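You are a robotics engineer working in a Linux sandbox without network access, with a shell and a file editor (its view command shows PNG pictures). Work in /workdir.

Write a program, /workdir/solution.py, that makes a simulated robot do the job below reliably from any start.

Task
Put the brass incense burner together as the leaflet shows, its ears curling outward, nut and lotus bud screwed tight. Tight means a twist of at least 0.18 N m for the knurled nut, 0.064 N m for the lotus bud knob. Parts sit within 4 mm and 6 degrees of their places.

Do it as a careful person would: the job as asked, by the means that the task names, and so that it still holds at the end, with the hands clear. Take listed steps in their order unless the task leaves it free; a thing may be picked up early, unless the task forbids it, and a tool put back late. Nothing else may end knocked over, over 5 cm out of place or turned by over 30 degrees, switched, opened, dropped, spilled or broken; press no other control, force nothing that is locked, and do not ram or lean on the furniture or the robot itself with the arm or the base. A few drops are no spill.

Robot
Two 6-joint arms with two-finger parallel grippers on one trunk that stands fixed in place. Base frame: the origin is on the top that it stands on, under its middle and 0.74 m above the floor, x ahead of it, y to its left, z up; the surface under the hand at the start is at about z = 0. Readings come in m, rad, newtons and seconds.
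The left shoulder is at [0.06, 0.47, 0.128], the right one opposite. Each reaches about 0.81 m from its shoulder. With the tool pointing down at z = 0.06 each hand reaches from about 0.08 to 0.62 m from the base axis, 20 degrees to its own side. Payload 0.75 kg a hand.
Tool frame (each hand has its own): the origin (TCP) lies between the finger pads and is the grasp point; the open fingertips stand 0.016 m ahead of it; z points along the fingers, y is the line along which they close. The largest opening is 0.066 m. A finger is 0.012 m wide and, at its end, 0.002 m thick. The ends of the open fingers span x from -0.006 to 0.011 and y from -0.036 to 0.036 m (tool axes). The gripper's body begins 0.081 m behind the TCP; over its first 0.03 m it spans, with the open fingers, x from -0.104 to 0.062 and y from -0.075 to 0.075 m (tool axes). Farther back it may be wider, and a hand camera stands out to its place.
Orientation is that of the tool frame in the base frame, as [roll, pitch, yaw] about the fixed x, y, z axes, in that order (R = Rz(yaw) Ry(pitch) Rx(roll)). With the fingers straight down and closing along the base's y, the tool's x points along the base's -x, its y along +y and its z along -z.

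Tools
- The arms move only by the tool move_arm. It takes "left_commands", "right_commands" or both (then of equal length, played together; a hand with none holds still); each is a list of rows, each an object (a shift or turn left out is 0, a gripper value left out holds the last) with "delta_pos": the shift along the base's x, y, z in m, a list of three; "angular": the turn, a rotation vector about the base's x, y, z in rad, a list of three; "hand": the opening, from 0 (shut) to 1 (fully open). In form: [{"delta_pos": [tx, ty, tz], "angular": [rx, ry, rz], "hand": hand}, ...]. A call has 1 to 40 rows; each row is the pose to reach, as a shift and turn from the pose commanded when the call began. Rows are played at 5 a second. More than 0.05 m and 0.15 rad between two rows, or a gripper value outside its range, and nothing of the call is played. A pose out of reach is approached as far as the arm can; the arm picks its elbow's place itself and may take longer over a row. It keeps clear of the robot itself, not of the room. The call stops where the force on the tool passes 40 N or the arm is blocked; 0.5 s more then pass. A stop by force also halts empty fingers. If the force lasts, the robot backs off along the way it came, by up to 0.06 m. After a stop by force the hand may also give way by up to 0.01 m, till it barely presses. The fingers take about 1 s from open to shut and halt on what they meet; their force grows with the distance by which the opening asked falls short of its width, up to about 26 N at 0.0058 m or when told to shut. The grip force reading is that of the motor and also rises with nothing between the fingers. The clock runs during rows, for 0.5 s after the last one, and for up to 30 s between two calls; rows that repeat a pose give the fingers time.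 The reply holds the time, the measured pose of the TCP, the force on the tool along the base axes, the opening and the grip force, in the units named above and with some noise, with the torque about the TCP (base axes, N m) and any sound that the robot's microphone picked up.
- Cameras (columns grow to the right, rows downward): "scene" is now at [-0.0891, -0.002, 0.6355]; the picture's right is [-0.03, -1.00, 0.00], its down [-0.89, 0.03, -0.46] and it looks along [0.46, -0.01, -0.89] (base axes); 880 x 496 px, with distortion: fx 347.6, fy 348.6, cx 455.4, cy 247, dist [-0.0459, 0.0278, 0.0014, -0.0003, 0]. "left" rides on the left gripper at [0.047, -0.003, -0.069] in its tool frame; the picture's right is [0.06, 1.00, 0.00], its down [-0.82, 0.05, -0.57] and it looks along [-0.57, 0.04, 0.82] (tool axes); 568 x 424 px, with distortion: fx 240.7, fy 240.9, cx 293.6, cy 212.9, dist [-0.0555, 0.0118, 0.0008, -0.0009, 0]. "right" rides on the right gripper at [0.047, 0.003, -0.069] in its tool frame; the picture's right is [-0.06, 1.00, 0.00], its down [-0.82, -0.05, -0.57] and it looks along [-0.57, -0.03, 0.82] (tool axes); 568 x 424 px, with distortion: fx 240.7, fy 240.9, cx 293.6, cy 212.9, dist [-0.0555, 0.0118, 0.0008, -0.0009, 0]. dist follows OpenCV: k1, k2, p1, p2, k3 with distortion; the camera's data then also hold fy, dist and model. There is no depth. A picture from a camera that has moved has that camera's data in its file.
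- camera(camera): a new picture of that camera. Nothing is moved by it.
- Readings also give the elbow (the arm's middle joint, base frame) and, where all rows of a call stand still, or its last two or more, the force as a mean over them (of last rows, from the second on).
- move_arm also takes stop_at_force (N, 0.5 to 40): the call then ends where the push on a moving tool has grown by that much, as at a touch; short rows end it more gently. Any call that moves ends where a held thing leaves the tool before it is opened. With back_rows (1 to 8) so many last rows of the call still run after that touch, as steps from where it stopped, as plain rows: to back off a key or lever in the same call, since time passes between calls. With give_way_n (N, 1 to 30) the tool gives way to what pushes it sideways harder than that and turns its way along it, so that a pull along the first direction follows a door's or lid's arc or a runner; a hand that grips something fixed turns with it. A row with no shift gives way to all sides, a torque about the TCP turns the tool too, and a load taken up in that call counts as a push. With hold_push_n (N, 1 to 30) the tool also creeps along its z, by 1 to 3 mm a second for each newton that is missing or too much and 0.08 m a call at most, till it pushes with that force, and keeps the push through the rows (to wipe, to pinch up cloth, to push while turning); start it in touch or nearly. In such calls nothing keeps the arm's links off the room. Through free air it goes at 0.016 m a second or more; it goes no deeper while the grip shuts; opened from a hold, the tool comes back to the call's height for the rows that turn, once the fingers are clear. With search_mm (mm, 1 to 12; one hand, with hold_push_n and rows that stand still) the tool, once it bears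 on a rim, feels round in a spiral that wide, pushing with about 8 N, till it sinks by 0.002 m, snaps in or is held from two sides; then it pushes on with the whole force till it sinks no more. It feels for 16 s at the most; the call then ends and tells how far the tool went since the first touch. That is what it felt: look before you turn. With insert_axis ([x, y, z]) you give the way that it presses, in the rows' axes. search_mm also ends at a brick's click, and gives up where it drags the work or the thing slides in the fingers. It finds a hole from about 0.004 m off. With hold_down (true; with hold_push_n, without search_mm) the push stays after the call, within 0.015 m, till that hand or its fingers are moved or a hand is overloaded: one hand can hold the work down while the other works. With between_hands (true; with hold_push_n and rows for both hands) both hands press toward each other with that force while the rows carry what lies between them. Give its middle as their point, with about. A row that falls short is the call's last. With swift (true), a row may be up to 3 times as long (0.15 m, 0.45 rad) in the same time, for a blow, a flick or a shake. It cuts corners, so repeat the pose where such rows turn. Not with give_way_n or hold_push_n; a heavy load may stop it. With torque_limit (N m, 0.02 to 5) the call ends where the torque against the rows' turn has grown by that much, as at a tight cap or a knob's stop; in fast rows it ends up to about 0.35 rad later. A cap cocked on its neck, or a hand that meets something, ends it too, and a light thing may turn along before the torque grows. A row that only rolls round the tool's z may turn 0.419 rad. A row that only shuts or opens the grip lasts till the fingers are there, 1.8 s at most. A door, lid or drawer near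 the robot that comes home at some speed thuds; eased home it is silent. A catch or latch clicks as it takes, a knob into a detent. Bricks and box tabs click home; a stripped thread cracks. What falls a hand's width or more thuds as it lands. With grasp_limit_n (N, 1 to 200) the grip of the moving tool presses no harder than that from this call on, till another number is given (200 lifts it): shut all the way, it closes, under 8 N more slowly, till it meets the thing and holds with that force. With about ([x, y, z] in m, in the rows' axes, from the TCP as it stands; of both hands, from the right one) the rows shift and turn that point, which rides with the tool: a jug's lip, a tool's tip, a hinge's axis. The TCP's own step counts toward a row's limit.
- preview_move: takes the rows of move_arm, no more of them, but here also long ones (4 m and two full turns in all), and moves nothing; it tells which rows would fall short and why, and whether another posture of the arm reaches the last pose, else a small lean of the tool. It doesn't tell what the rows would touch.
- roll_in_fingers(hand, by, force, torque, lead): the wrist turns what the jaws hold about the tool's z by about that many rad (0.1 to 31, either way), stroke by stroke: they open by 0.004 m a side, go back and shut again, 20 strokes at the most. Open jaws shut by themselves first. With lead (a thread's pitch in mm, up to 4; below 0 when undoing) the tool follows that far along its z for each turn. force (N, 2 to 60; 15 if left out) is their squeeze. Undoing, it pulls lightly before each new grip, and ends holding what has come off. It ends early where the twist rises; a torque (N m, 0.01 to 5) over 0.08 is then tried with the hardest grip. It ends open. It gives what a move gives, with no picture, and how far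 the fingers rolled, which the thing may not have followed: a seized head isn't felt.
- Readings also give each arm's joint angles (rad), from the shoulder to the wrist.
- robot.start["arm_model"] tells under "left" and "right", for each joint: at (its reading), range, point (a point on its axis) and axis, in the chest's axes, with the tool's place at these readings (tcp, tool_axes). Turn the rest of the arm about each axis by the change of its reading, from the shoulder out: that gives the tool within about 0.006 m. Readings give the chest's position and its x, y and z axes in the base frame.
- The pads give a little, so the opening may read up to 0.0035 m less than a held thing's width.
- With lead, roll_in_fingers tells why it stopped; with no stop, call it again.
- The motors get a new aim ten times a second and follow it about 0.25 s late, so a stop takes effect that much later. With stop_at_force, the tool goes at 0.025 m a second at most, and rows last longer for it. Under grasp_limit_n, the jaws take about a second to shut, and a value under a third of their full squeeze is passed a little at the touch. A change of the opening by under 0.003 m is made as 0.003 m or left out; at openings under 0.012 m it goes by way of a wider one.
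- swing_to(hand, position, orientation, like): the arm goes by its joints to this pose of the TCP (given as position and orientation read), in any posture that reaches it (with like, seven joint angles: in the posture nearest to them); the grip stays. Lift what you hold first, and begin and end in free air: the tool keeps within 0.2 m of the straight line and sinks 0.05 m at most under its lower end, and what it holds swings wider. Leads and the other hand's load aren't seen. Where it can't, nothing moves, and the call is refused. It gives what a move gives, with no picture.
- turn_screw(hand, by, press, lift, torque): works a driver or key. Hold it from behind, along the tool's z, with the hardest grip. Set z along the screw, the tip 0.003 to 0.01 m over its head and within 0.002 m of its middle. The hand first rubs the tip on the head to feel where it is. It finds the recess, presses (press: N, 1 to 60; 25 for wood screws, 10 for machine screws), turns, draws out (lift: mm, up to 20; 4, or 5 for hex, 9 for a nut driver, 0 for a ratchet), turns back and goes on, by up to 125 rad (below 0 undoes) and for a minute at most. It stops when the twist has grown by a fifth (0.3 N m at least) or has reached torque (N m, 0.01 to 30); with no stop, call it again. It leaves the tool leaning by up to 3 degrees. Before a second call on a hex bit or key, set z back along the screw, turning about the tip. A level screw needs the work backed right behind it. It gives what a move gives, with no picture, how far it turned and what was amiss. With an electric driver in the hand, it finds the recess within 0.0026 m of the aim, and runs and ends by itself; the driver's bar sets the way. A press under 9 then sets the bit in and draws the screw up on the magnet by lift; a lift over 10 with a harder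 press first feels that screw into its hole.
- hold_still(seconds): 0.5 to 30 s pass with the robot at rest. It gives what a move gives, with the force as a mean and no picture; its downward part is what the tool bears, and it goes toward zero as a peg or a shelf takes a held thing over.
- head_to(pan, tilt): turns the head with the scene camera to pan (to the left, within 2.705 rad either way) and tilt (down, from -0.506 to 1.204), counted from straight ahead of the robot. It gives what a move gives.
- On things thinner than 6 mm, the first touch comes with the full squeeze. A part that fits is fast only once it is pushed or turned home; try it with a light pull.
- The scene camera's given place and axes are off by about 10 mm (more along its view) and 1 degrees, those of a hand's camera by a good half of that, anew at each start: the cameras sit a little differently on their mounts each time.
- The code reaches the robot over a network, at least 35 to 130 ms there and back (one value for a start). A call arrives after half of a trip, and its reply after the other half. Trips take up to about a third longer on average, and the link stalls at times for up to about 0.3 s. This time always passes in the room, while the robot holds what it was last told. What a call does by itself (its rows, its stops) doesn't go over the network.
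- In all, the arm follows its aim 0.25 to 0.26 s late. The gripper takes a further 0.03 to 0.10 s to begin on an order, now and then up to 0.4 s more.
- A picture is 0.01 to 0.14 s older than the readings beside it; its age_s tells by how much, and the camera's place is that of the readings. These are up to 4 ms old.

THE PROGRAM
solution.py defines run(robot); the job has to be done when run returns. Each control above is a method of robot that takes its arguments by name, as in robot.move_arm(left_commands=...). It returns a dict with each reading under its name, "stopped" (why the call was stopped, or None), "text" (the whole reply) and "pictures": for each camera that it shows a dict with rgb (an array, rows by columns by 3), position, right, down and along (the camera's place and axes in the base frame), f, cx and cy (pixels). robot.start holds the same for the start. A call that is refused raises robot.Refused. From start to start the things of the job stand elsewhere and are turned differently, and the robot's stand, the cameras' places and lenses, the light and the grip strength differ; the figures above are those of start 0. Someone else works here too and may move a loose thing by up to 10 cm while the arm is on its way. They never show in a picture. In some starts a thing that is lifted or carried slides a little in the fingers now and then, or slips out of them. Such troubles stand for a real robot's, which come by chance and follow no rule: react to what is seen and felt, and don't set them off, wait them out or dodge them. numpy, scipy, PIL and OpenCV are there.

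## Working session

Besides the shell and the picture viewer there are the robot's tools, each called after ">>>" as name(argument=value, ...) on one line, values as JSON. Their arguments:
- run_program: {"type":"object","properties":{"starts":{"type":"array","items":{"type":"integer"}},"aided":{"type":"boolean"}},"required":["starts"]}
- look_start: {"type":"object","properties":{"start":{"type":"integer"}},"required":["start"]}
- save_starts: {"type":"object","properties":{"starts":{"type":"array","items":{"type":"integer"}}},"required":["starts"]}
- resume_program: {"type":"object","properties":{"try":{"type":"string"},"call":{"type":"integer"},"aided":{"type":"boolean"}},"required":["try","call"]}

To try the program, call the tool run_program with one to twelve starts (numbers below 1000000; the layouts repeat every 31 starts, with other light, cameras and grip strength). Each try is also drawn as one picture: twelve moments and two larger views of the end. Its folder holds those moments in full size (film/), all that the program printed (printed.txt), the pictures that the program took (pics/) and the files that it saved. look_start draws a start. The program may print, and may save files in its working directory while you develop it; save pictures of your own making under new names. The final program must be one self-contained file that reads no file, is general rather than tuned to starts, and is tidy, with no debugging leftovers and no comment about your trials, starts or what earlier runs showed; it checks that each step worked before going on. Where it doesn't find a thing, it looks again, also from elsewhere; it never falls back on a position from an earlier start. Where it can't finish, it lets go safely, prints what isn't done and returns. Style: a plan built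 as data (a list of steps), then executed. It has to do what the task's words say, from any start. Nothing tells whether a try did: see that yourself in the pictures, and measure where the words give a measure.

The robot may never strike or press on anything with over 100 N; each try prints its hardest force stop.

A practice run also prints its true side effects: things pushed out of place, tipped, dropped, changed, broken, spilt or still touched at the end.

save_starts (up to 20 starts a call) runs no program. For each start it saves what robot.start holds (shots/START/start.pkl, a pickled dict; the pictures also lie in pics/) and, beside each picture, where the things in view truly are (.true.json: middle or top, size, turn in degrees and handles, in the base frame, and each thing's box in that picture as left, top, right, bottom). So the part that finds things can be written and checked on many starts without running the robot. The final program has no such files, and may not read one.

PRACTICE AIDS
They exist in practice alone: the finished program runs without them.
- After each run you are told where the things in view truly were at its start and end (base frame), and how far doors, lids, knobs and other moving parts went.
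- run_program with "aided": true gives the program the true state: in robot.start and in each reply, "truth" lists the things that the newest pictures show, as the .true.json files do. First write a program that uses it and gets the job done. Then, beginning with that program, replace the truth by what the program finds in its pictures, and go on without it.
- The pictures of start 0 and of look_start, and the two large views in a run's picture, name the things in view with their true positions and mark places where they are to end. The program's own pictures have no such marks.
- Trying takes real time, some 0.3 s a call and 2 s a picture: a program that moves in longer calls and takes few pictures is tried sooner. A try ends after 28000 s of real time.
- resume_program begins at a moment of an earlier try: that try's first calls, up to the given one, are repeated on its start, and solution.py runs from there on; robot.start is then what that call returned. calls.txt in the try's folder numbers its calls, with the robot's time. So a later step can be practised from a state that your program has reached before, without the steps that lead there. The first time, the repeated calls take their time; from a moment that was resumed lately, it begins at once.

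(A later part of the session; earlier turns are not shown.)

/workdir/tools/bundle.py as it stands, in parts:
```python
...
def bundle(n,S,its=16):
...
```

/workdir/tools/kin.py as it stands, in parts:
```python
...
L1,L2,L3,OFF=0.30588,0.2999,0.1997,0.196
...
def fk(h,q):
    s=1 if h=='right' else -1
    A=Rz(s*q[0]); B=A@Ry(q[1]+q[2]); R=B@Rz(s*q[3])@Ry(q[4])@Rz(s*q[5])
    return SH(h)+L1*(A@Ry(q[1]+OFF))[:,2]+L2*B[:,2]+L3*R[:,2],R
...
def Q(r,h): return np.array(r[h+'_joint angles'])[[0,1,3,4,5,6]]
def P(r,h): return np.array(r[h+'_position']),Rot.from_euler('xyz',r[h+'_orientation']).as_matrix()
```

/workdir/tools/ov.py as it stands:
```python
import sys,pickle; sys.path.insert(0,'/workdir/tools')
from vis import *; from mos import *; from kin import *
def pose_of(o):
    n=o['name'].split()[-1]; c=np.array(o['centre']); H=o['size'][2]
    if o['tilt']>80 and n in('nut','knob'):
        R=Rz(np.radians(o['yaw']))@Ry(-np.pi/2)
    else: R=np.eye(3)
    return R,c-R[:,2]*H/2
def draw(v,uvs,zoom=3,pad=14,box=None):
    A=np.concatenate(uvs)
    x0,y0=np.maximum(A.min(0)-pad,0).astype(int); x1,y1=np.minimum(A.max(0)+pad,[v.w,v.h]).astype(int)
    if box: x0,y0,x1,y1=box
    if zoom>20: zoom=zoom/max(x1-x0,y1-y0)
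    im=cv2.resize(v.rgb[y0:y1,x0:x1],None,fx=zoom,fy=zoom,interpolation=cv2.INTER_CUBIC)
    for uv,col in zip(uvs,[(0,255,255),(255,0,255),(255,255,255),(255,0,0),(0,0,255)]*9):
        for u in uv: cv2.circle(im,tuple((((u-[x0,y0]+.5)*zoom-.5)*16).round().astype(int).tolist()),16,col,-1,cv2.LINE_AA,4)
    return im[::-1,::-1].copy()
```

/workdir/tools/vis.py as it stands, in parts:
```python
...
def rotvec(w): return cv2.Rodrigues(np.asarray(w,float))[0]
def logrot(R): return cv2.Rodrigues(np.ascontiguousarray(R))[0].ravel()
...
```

View /workdir/view/a.png

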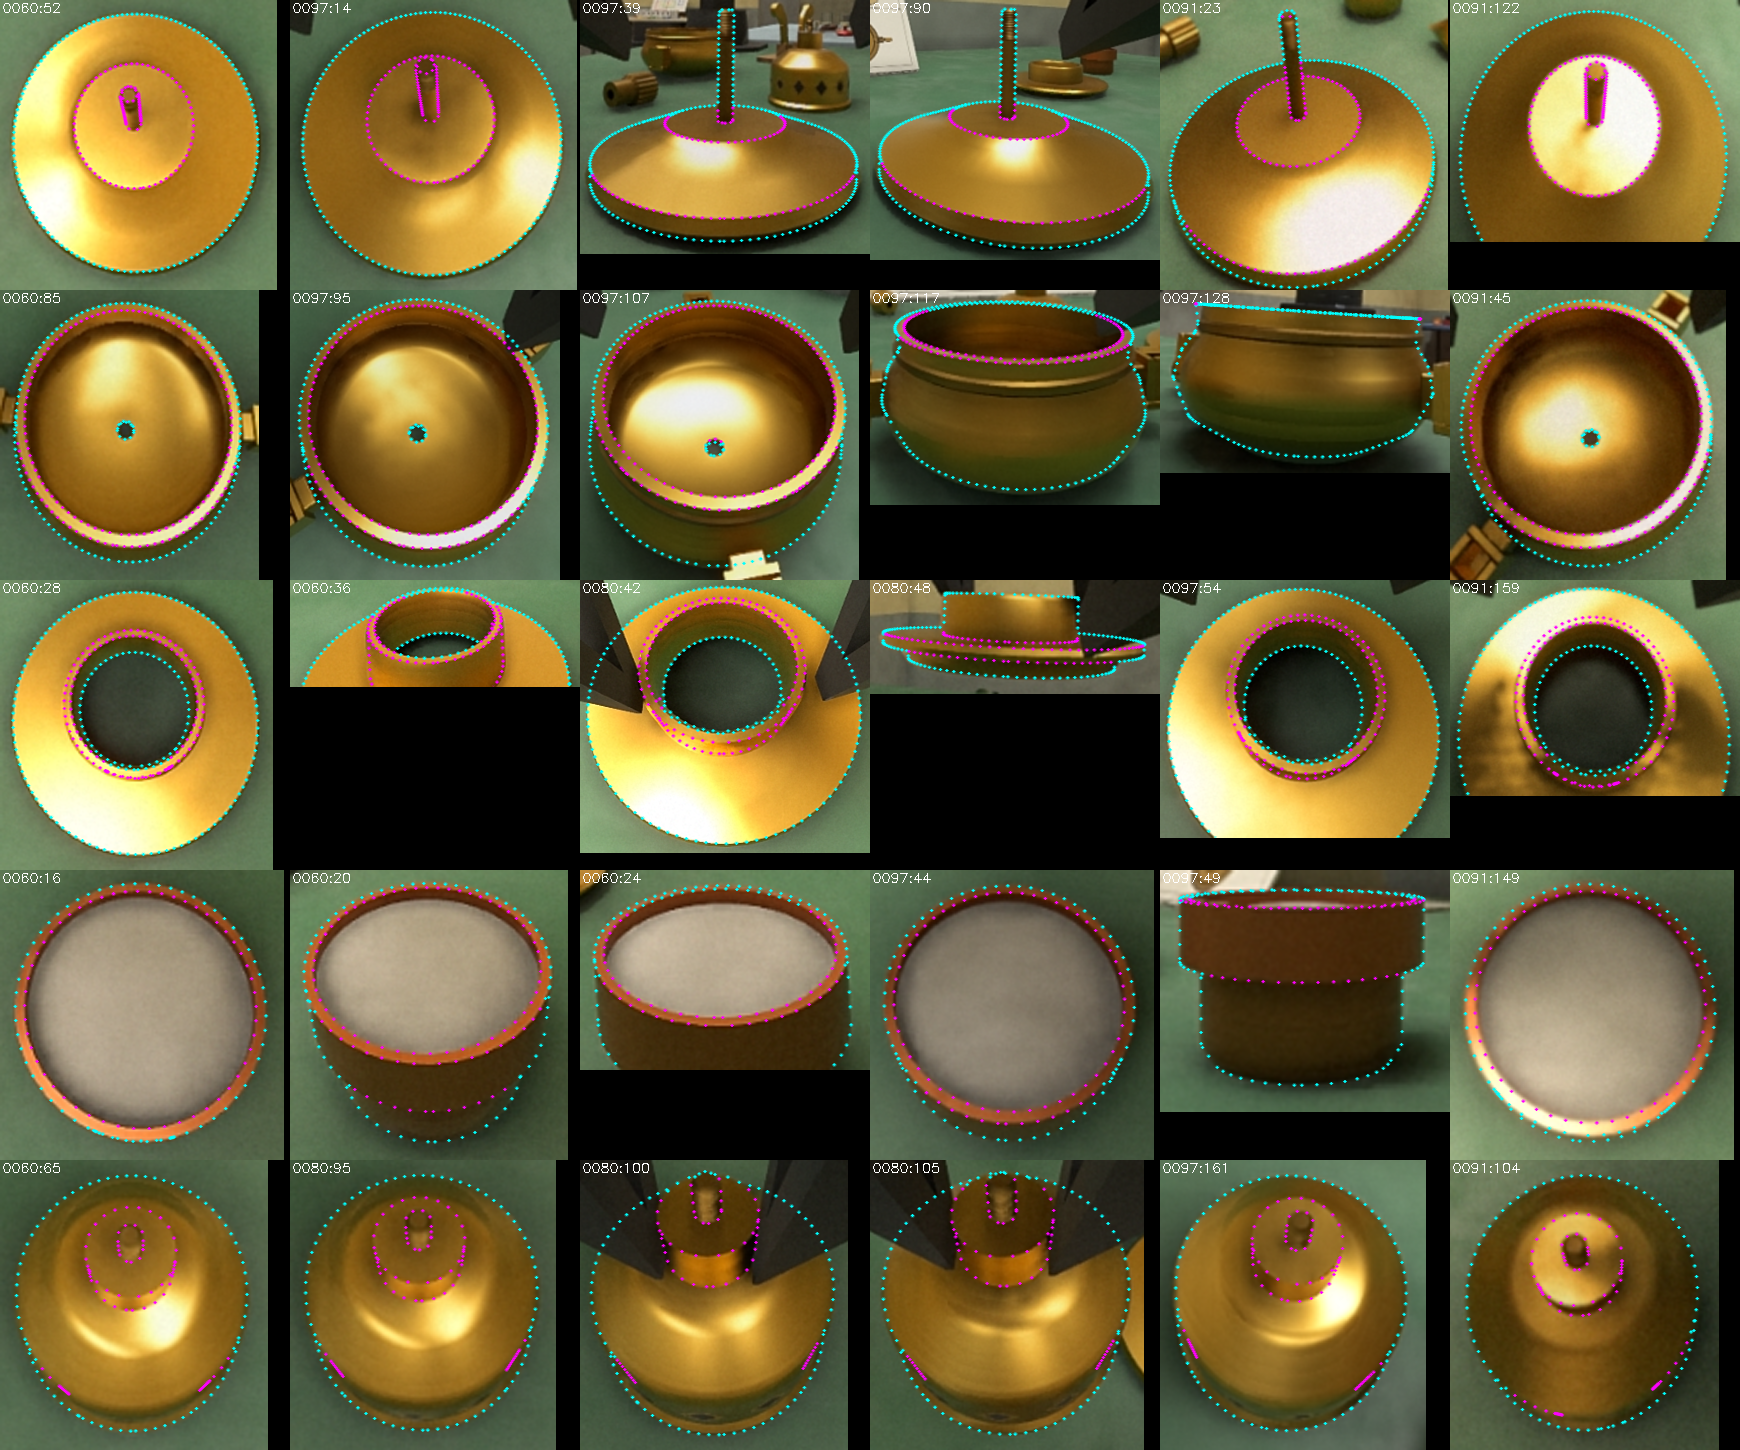

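```bash
cd /workdir
python3 tools/bundle.py 6 stem nut knob; cat > tools/hid.py <<'E'
import sys; sys.path.insert(0,'/workdir/tools')
from ov import *
np.set_printoptions(precision=1,suppress=True,linewidth=200)
M={}
import io,contextlib
with contextlib.redirect_stdout(io.StringIO()): import fing
rows=[]
for n in('foot','bowl','neck'):
    for s in pickle.load(open(f'/workdir/view/fit_{n}.pkl','rb')):
        if s['q']<.5 or s['t0'][2]>.01: continue
        h=s['cam']; st=int(s['run'].split('start')[1]); Rm,tm=fing.E[(st,h)]
        p,R=P(s['state'],h)
        # fitted object in read-world; fingers at (Rm,tm) in read tool
        Ro,to=Rm.T@R.T@s['R'],Rm.T@(R.T@(s['t']-p)-tm)   # object in true tool
        ax=R@Ro[:,2]; tilt=np.cross(ax,[0,0,1]); Rt=rotvec(tilt)@R
        top=np.array([0,0,.03]); pt=s['t0']+top-Rt@(to+Ro@top)
        rows.append((s['run'],h,s['id'],n,Q(s['state'],h),(pt-p)*1e3,np.degrees(tilt),np.linalg.norm(to)))
rows.sort(key=lambda r:(r[0],r[1],int(r[2].split(':')[1])))
for r in rows: print(r[2],r[1][0],r[3],'q',r[4],'dp',r[5],'tilt',r[6][:2])
E
python3 tools/hid.py
```

```text
stem 13 {'rh': 6.7, 'r1': 18.3, 'r2': 25.4, 'z2': 14.0} [0.6 0.7 0.4 0.6 0.5 0.5 0.6 0.5 0.4 0.6 0.1 0.3 0.2]
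nut 9 {'rh': 4.5, 'r1': 9.7, 'z1': 18.8, 'r2': 13.5} [0.8 0.7 0.3 0.6 0.6 0.1 0.5 0.2 0.2]
knob 7 {'rh': 3.3, 'r1': 9.2, 'z1': 5.6, 'r2': 13.9, 'z2': 14.9, 'r3': 12.5, 'z3': 25.5, 'r4': 5.1} [0.6 0.4 0.4 0.2 0.3 0.4 0.2]
0060:85 l bowl q [ 1.22 -0.06  1.67 -0.04  1.53  1.18] dp [2.32 1.76 5.95] tilt [ 1.31 -1.2 ]
0060:89 l bowl q [ 1.21 -0.06  1.64  0.02  1.54 -0.38] dp [3.02 2.81 6.38] tilt [ 1.05 -1.61]
0060:28 r neck q [0.71 0.1  1.75 0.01 1.27 0.18] dp [-1.54 -5.84  6.09] tilt [0.41 2.77]
0060:32 r neck q [ 0.81 -0.27  2.32 -0.27  0.56  0.47] dp [ 0.16 -9.17  0.25] tilt [-1.18  1.83]
0060:36 r neck q [ 0.98 -0.3   2.77 -2.21  0.46  2.53] dp [ 12.73 -11.73   6.96] tilt [-0.43 -1.87]
0060:52 r foot q [1.28 0.26 1.25 0.02 1.62 0.06] dp [  1.1  -12.94  10.69] tilt [-0.7   2.42]
0060:56 r foot q [ 1.32 -0.2   2.05 -0.05  0.74  0.12] dp [  1.5  -13.99   3.39] tilt [-1.36  1.09]
0080:39 r neck q [ 0.72  0.15  1.89  0.    1.1  -0.01] dp [-1.48 -5.75  5.02] tilt [0.35 2.74]
0080:42 r neck q [ 0.72  0.23  1.97  0.    0.94 -0.01] dp [-0.14 -5.63  4.04] tilt [0.22 2.73]
0080:44 r neck q [ 0.72  0.23  1.97  0.    0.94 -0.01] dp [-0.53 -5.89  4.04] tilt [0.11 2.69]
0091:116 l foot q [ 1.26  0.3   1.45 -0.07  1.38 -1.9 ] dp [5.57 1.16 5.64] tilt [ 1.58 -2.25]
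0091:122 l foot q [ 1.23  0.35  1.39 -0.11  1.43  1.81] dp [ 2.28 -1.95  6.27] tilt [ 1.27 -3.26]
0091:127 l foot q [ 1.01  0.29  1.49  0.31  1.34 -1.49] dp [5.47 4.32 1.6 ] tilt [ 2.84 -1.06]
0091:132 l foot q [ 1.15 -0.14  2.21  0.18  0.43 -0.24] dp [-3.76  4.22  0.76] tilt [ 0.82 -0.03]
0091:137 l foot q [ 0.65  0.25  1.97  1.01  1.13 -2.05] dp [-4.36  8.87 -4.84] tilt [3.36 1.48]
0091:143 l foot q [ 0.75  0.93  0.88  0.78  1.98 -2.18] dp [ 5.01  3.58 -5.75] tilt [ 5.41 -0.95]
0091:165 l neck q [ 0.67  0.06  2.45  0.84  1.31 -2.56] dp [-0.77 11.26 -2.19] tilt [3.98 0.97]
0091:7 r foot q [ 1.27  0.78  0.73 -0.01  1.71 -2.5 ] dp [ -2.76 -11.24   9.85] tilt [ 0.39 -0.19]
0091:13 r foot q [1.23 0.7  0.87 0.01 1.59 2.27] dp [ 0.89 -5.84  9.82] tilt [-1.28  1.84]
0091:18 r foot q [ 1.37  0.46  1.24 -0.25  1.22  0.9 ] dp [  0.13 -11.7    7.79] tilt [-0.84  1.71]
0091:23 r foot q [1.25 0.15 1.85 0.01 0.5  0.01] dp [  2.28 -12.95   4.03] tilt [-0.51  1.57]
0091:28 r foot q [ 0.84  0.44  1.63  0.96  1.08 -1.8 ] dp [  3.74 -10.58   9.96] tilt [2.15 1.84]
0091:33 r foot q [ 0.8   0.48  1.63  1.04  1.15 -1.92] dp [  5.04 -11.08   9.93] tilt [2.54 1.76]
0091:39 r bowl q [ 1.03 -0.02  1.95  0.03  1.14  2.51] dp [ 0.42 -5.98  7.43] tilt [0.45 1.82]
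0091:45 r bowl q [ 1.08  0.12  1.77  0.02  1.26 -0.39] dp [ 1.58 -8.81  8.83] tilt [-0.19  2.93]
0091:50 r bowl q [ 1.23  0.25  1.62 -0.23  1.51  2.46] dp [ 0.59 -4.84  7.92] tilt [-0.92  2.24]
0091:72 r bowl q [ 0.22 -0.13  2.71  1.43  1.03 -2.48] dp [ 6.08 -7.56  7.85] tilt [ 3.97 -0.53]
0097:75 l foot q [ 1.3   0.5   1.21 -0.23  1.11  0.67] dp [ 2.31 14.15 -3.18] tilt [2.59 1.15]
0097:80 l foot q [ 1.2   0.28  1.68  0.03  0.56 -0.03] dp [ 3.67 15.09 -5.42] tilt [2.28 1.3 ]
0097:85 l foot q [ 1.52  0.35  1.8  -1.13  0.72  1.71] dp [11.91 18.69 -4.49] tilt [ 1.97 -1.17]
0097:90 l foot q [ 1.54  0.38  1.92 -1.52  0.71  2.07] dp [14.81 17.85 -2.69] tilt [ 1.08 -1.89]
0097:95 l bowl q [ 1.35 -0.11  2.05 -0.06  1.13  0.76] dp [ 2.82 12.24  1.32] tilt [2.66 0.94]
0097:101 l bowl q [ 1.46 -0.07  2.01 -0.08  1.22 -1.49] dp [ 7.13 12.46  1.79] tilt [2.77 1.35]
0097:107 l bowl q [ 1.17 -0.29  2.29  0.28  0.87 -0.76] dp [ 2.86 12.04  0.22] tilt [1.81 1.76]
0097:112 l bowl q [ 0.77 -0.06  2.22  0.73  1.22 -2.06] dp [9.1  3.91 5.77] tilt [-0.3   2.38]
0097:122 l bowl q [ 0.49  0.41  1.91  0.91  1.47 -2.39] dp [7.45 7.8  8.54] tilt [-1.53  1.45]
0097:128 l bowl q [ 0.49  0.53  1.78  0.89  1.59 -2.43] dp [5.88 7.36 6.64] tilt [-1.77  2.42]
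0097:7 r foot q [ 1.05  0.35  1.37  0.07  1.48 -2.14] dp [-3.45  9.45  4.66] tilt [ 4.19 -0.16]
0097:14 r foot q [ 1.1   0.32  1.42 -0.05  1.45  2.47] dp [-7.81 12.69  4.57] tilt [ 3.4  -0.01]
0097:21 r foot q [ 0.91  0.53  1.14  0.29  1.73 -2.24] dp [-0.74  8.69  2.97] tilt [ 4.83 -0.73]
0097:27 r foot q [ 1.4   0.37  1.47 -0.52  1.44  1.89] dp [-14.86  13.78  -2.1 ] tilt [1.55 1.83]
0097:33 r foot q [ 1.52  0.82  1.01 -0.73  1.89  2.2 ] dp [-9.81 14.96 -9.89] tilt [0.36 3.53]
0097:39 r foot q [ 0.5   0.22  2.11  1.17  1.09 -2.19] dp [10.4  -7.09 -3.08] tilt [ 0.89 -4.2 ]
0097:54 r neck q [ 0.66  0.26  1.77  0.03  1.1  -0.8 ] dp [-2.71  4.62  3.69] tilt [ 3.28 -2.24]
```

```bash
cd /workdir; cat >> tools/hid.py <<'E'
print('-----')
def jac(h,q):
    p,R=fk(h,q); J=[]
    for j in range(6):
        p1,R1=fk(h,q+1e-6*np.eye(6)[j]); J.append(np.r_[p1-p,logrot(R1@R.T)*1]/1e-6) if 0 else J.append(np.r_[(p1-p)/1e-6,Rot.from_matrix(R1@R.T).as_rotvec()/1e-6])
    return np.array(J).T
def grav(h,q):
    def U(q):
        p,R=fk(h,q); e=L1*np.cos(q[1]+OFF); w=e+L2*np.cos(q[1]+q[2])
        return 9.81*(0.8*e*.7+0.9*(e+w)/2+1.1*(w+0.08*R[2,2]-0.01*R[2,0]))
    return -np.array([(U(q+1e-6*e)-U(q))/1e-6 for e in np.eye(6)])
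import itertools
for name,use in(('offsets',0),('+flex',1),('+backlash',2)):
  print(name)
  for key,g in itertools.groupby(sorted(rows,key=lambda r:(r[0][-1],r[1])),key=lambda r:(r[0][-1],r[1])):
    g=list(g); A=[];b=[]
    if len(g)<6: continue
    for r in g:
        J=jac(r[1],r[4])[:5]; tq=grav(r[1],r[4]); sc=np.array([1e3,1e3,1e3,57.3*2.5,57.3*2.5])
        B=np.c_[J*.025,J*tq*[0,.003,.005,.02,.02,0]*(use>0),J*np.tanh(tq/.05)*.01*(use>1)]
        A.append(B*sc[:,None]); b.append(np.r_[r[5],r[6][:2]*2.5])
    A=np.concatenate(A); b=np.concatenate(b); x=np.linalg.solve(A.T@A+np.eye(18),A.T@b); res=(b-A@x).reshape(-1,5)/[1,1,1,2.5,2.5]
    print(key,len(g),'off',np.degrees(x[:6]*.025),'flex',x[7:11],'bl',x[13:17],'rms',res.std(0))
E
python3 tools/hid.py | sed -n '/-----/,$p'
```

```text
-----
offsets
('0', 'right') 8 off [-1.62 -0.84 -0.07  2.31  2.29 -2.58] flex [0. 0. 0. 0.] bl [0. 0. 0. 0.] rms [1.44 2.37 1.83 0.12 0.23]
('1', 'left') 7 off [ 0.49 -0.25 -0.15 -3.02  0.46  4.07] flex [0. 0. 0. 0.] bl [0. 0. 0. 0.] rms [2.98 2.91 1.74 0.34 0.34]
('1', 'right') 10 off [-1.22 -1.38  0.69  1.65  1.44 -0.53] flex [0. 0. 0. 0.] bl [0. 0. 0. 0.] rms [3.31 3.83 2.03 0.82 0.8 ]
('7', 'left') 10 off [-1.65 -0.47  0.81  1.42  1.77 -1.29] flex [0. 0. 0. 0.] bl [0. 0. 0. 0.] rms [5.32 1.7  2.1  0.3  0.57]
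('7', 'right') 7 off [ 0.52 -1.37  1.63  1.66 -4.27 -3.32] flex [0. 0. 0. 0.] bl [0. 0. 0. 0.] rms [4.   5.21 2.5  0.41 0.28]
+flex
('0', 'right') 8 off [-1.63 -0.43  0.29  2.32  2.5  -2.67] flex [-0.25 -0.54  0.85  0.88] bl [0. 0. 0. 0.] rms [1.32 2.33 1.49 0.23 0.19]
('1', 'left') 7 off [ 0.41 -0.29  0.87 -2.52  1.28  3.77] flex [ 0.2  -1.31  1.51  1.41] bl [0. 0. 0. 0.] rms [1.9  2.43 0.86 0.37 0.77]
('1', 'right') 10 off [-1.21 -1.67  0.2   1.66  1.95 -0.07] flex [0.26 0.08 1.62 1.14] bl [0. 0. 0. 0.] rms [2.93 3.07 1.07 1.04 0.89]
('7', 'left') 10 off [-1.58 -1.05 -0.76  1.39  2.11 -1.25] flex [0.42 1.12 1.44 0.69] bl [0. 0. 0. 0.] rms [4.21 2.01 1.57 0.32 1.09]
('7', 'right') 7 off [ 0.55 -1.91  1.49  1.5  -2.72 -2.83] flex [ 0.55 -0.49  2.03  3.37] bl [0. 0. 0. 0.] rms [2.13 4.15 0.76 0.87 0.9 ]
+backlash
('0', 'right') 8 off [-1.62 -0.42  0.33  2.25  2.61 -2.97] flex [-0.18 -0.64  0.39  1.17] bl [-0.12  0.09  0.86 -0.28] rms [1.17 2.26 1.47 0.24 0.23]
('1', 'left') 7 off [ 0.41 -0.3   0.74 -2.51  1.38  3.78] flex [ 0.24 -1.3   1.24  0.81] bl [-0.08  0.21  0.28  0.73] rms [1.95 2.27 0.79 0.45 0.77]
('1', 'right') 10 off [-1.21 -1.45  0.19  1.68  1.93 -0.08] flex [0.27 0.05 1.83 1.32] bl [-0.4   0.05 -0.19 -0.16] rms [2.87 3.07 1.04 1.05 0.91]
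('7', 'left') 10 off [-1.6  -0.93 -0.51  1.38  2.1  -1.25] flex [0.44 1.   0.62 0.52] bl [-0.26 -0.14  0.7   0.21] rms [4.11 2.04 1.56 0.32 1.12]
('7', 'right') 7 off [ 0.56 -1.69  1.29  1.55 -2.67 -2.88] flex [ 0.57 -0.46  1.36  2.7 ] bl [-0.47  0.36  0.61  0.61] rms [2.09 3.96 0.86 0.92 0.95]
```

```bash
cd /workdir; ls; ls tools runs; wc -l tools/*.py
```

```text
pics
runs
shots
solution.py
start0
tools
view
runs:
003_start1
004_start0
005_start0
006_start0
007_start0
008_start0
009_start1
009_start7

tools:
bundle.py
col.py
dev.py
fing.py
hid.py
kin.py
lay.py
mos.py
ov.py
prof.py
vis.py
   64 tools/bundle.py
   21 tools/col.py
   59 tools/dev.py
   40 tools/fing.py
   42 tools/hid.py
   26 tools/kin.py
   10 tools/lay.py
    9 tools/mos.py
   17 tools/ov.py
   12 tools/prof.py
  132 tools/vis.py
  432 total
```

```bash
cd /workdir; cat tools/kin.py tools/dev.py tools/col.py
```

```text
import numpy as np
from scipy.spatial.transform import Rotation as Rot
def Rz(a): c,s=np.cos(a),np.sin(a); return np.array([[c,-s,0],[s,c,0],[0,0,1.]])
def Ry(a): c,s=np.cos(a),np.sin(a); return np.array([[c,0,s],[0,1.,0],[-s,0,c]])
L1,L2,L3,OFF=0.30588,0.2999,0.1997,0.196
def SH(h): return np.array([0.06,0.47 if h=='left' else -0.47,0.128])
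def fk(h,q):
    s=1 if h=='right' else -1
    A=Rz(s*q[0]); B=A@Ry(q[1]+q[2]); R=B@Rz(s*q[3])@Ry(q[4])@Rz(s*q[5])
    return SH(h)+L1*(A@Ry(q[1]+OFF))[:,2]+L2*B[:,2]+L3*R[:,2],R
def ik(h,p,R,near):
    s=1 if h=='right' else -1
    w=p-L3*R[:,2]-SH(h); r=np.hypot(w[0],w[1]); d=np.linalg.norm(w)
    c=(d*d-L1*L1-L2*L2)/(2*L1*L2)
    if abs(c)>1: return None
    e=np.arccos(c); a=np.arctan2(r,w[2])-np.arctan2(L2*np.sin(e),L1+L2*c)
    q0=np.arctan2(w[1],w[0]); M=(Rz(q0)@Ry(a+e)).T@R
    best=None
    for sg in(1,-1):
        q4=sg*np.arccos(np.clip(M[2,2],-1,1)); q3=np.arctan2(sg*M[1,2],sg*M[0,2]); q5=np.arctan2(sg*M[2,1],-sg*M[2,0])
        q=np.array([s*q0,a-OFF,e+OFF,s*q3,q4,s*q5])
        q=near+(q-near+np.pi)%(2*np.pi)-np.pi
        if best is None or abs(q-near).sum()<abs(best-near).sum(): best=q
    return best
def Q(r,h): return np.array(r[h+'_joint angles'])[[0,1,3,4,5,6]]
def P(r,h): return np.array(r[h+'_position']),Rot.from_euler('xyz',r[h+'_orientation']).as_matrix()
import numpy as np, pickle
from scipy.spatial.transform import Rotation as Rot
np.set_printoptions(precision=3,suppress=True,linewidth=200)
def tool(yaw,pitch=0.0,roll=0.0):
    return Rz(yaw)@Ry(np.pi-pitch)@Rz(roll)
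def rv(R): return Rot.from_matrix(R).as_rotvec()
LO=np.array([-3.05,-1.8,0.25,-3.05,-1.83,-3.05]); HI=np.array([3.05,1.22,2.95,3.05,2.19,3.05])
class Dev:
    def __init__(s,robot):
        s.robot=robot; s.r=robot.start; s.log=[('start',None,robot.start)]
        s.cmd={h:P(s.r,h) for h in('left','right')}; s.truth={}
        s.note(robot.start)
    def note(s,r):
        seen={}
        for o in r.get('truth',[]):
            n=o['name'].split()[-1]; k=seen.get(n,0); seen[n]=k+1
            s.truth[n+('2' if k else '')]=o
    def call(s,name,**k):
        r=getattr(s.robot,name)(**k); s.log.append((name,k,r)); s.note(r)
        if 'left_position' in r: s.r=r
        return r
    def play(s,h,poses,hand=None,hold=1,**k):
        poses=poses+poses[-1:]*hold
        for i in range(0,len(poses),40):
            p0,R0=s.cmd[h]
            rows=[{'delta_pos':list(p-p0),'angular':list(rv(R@R0.T))} for p,R in poses[i:i+40]]
            if hand is not None:
                for q in rows: q['hand']=hand
            r=s.call('move_arm',**{h+'_commands':rows},**k); s.cmd[h]=poses[i:i+40][-1]
            short=[l for l in r['text'].split('\n') if 'out of reach' in l]
            if r['stopped'] or short:
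                print('STOP',r['stopped'],short); s.cmd[h]=P(r,h); break
        return r
    def go(s,h,p,R,hand=None,hold=1,step=0.04,**k):
        p0,R0=s.cmd[h]; d=np.array(p)-p0; w=rv(R@R0.T)
        n=int(max(np.linalg.norm(d)/step,np.linalg.norm(w)/0.13))+1
        return s.play(h,[(p0+d*(i+1)/n,Rot.from_rotvec(w*(i+1)/n).as_matrix()@R0) for i in range(n)],hand,hold,**k)
    def ok(s,h,p,R):
        q=ik(h,np.array(p,float),R,np.array([0,0,1.5,0,1.5,0]))
        return q if q is not None and (q>LO).all() and (q<HI).all() else None
    def jgo(s,h,p,R,hand=None,hold=1):
        q0=ik(h,*s.cmd[h],Q(s.r,h)); q1=s.ok(h,p,R)
        if q1 is None: print('no ik',h,p); return None
        n=2
        while True:
            ps=[fk(h,q0+(q1-q0)*i/n) for i in range(n+1)]
            if all(np.linalg.norm(a[0]-b[0])<0.045 and np.linalg.norm(rv(a[1]@b[1].T))<0.14 for a,b in zip(ps,ps[1:])): break
            n+=1
        for i in range(1,n+1,15): r=s.play(h,ps[i:i+15],hand,hold if i+15>n else 0)
        return r
    def settle(s,h,p,R,n=2):
        for i in range(n):
            pm,Rm=P(s.r,h); s.go(h,s.cmd[h][0]+(p-pm),R@Rm.T@s.cmd[h][1])
    def grip(s,h,v,**k):
        return s.play(h,[s.cmd[h]],v,2,**k)
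    def shot(s,c,tag=None):
        r=s.call('camera',camera=c); s.log[-1]=('camera',dict(camera=c,tag=tag),dict(r,state={k:v for k,v in s.r.items() if k!='pictures'})); return r
    def save(s):
        pickle.dump(s.log,open('log.pkl','wb'))
def hand_points(width=0.066):
    P=[]
    for s in(-1,1):
        for z,x0,x1,t in((0.014,-0.004,0.009,0.003),(-0.005,-0.01,0.014,0.008),(-0.03,-0.018,0.022,0.018),(-0.06,-0.028,0.03,0.028)):
            P+=[(x,s*(width/2+u),z) for x in(x0,x1) for u in(0,t)]
    P+=[(x,y,z) for z in(-0.081,-0.111) for x in(-0.035,0,0.04) for y in(-0.075,-0.04,0,0.04,0.075)]
    P+=[(x,y,z) for x,z in((-0.07,-0.085),(-0.104,-0.085),(-0.115,-0.125),(0.062,-0.081),(0.058,-0.06),(0.062,-0.11),(0.04,-0.16),(-0.06,-0.16),(0.03,-0.21),(-0.03,-0.21)) for y in(-0.025,0.025)]
    return np.array(P)
def clearance(h,p,R,obs,width=0.066):
    W=hand_points(width)@R.T+p; c=W[:,2].min()
    for x,y,r,top in obs:
        c=min(c,np.maximum(np.hypot(W[:,0]-x,W[:,1]-y)-r,W[:,2]-top).min())
    return c
def obstacles(truth):
    O=[(0,0,0.06,0.06),(0,0,0.045,0.7),(0.06,0.47,0.11,0.2),(0.06,-0.47,0.11,0.2)]
    for n,o in truth.items():
        c=o['centre']
        if n=='leaflet': O+=[(c[0],c[1]+d,0.11,0.27) for d in(-.16,-.08,0,.08,.16)]
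        elif n=='foot': O+=[(c[0],c[1],0.066,0.02),(c[0],c[1],0.02,0.08)]
        else: O.append((c[0],c[1],max(o['size'][:2])/2+(.01 if n in('nut','knob') else 0),o['foot_top_z'][1]))
    return O
```

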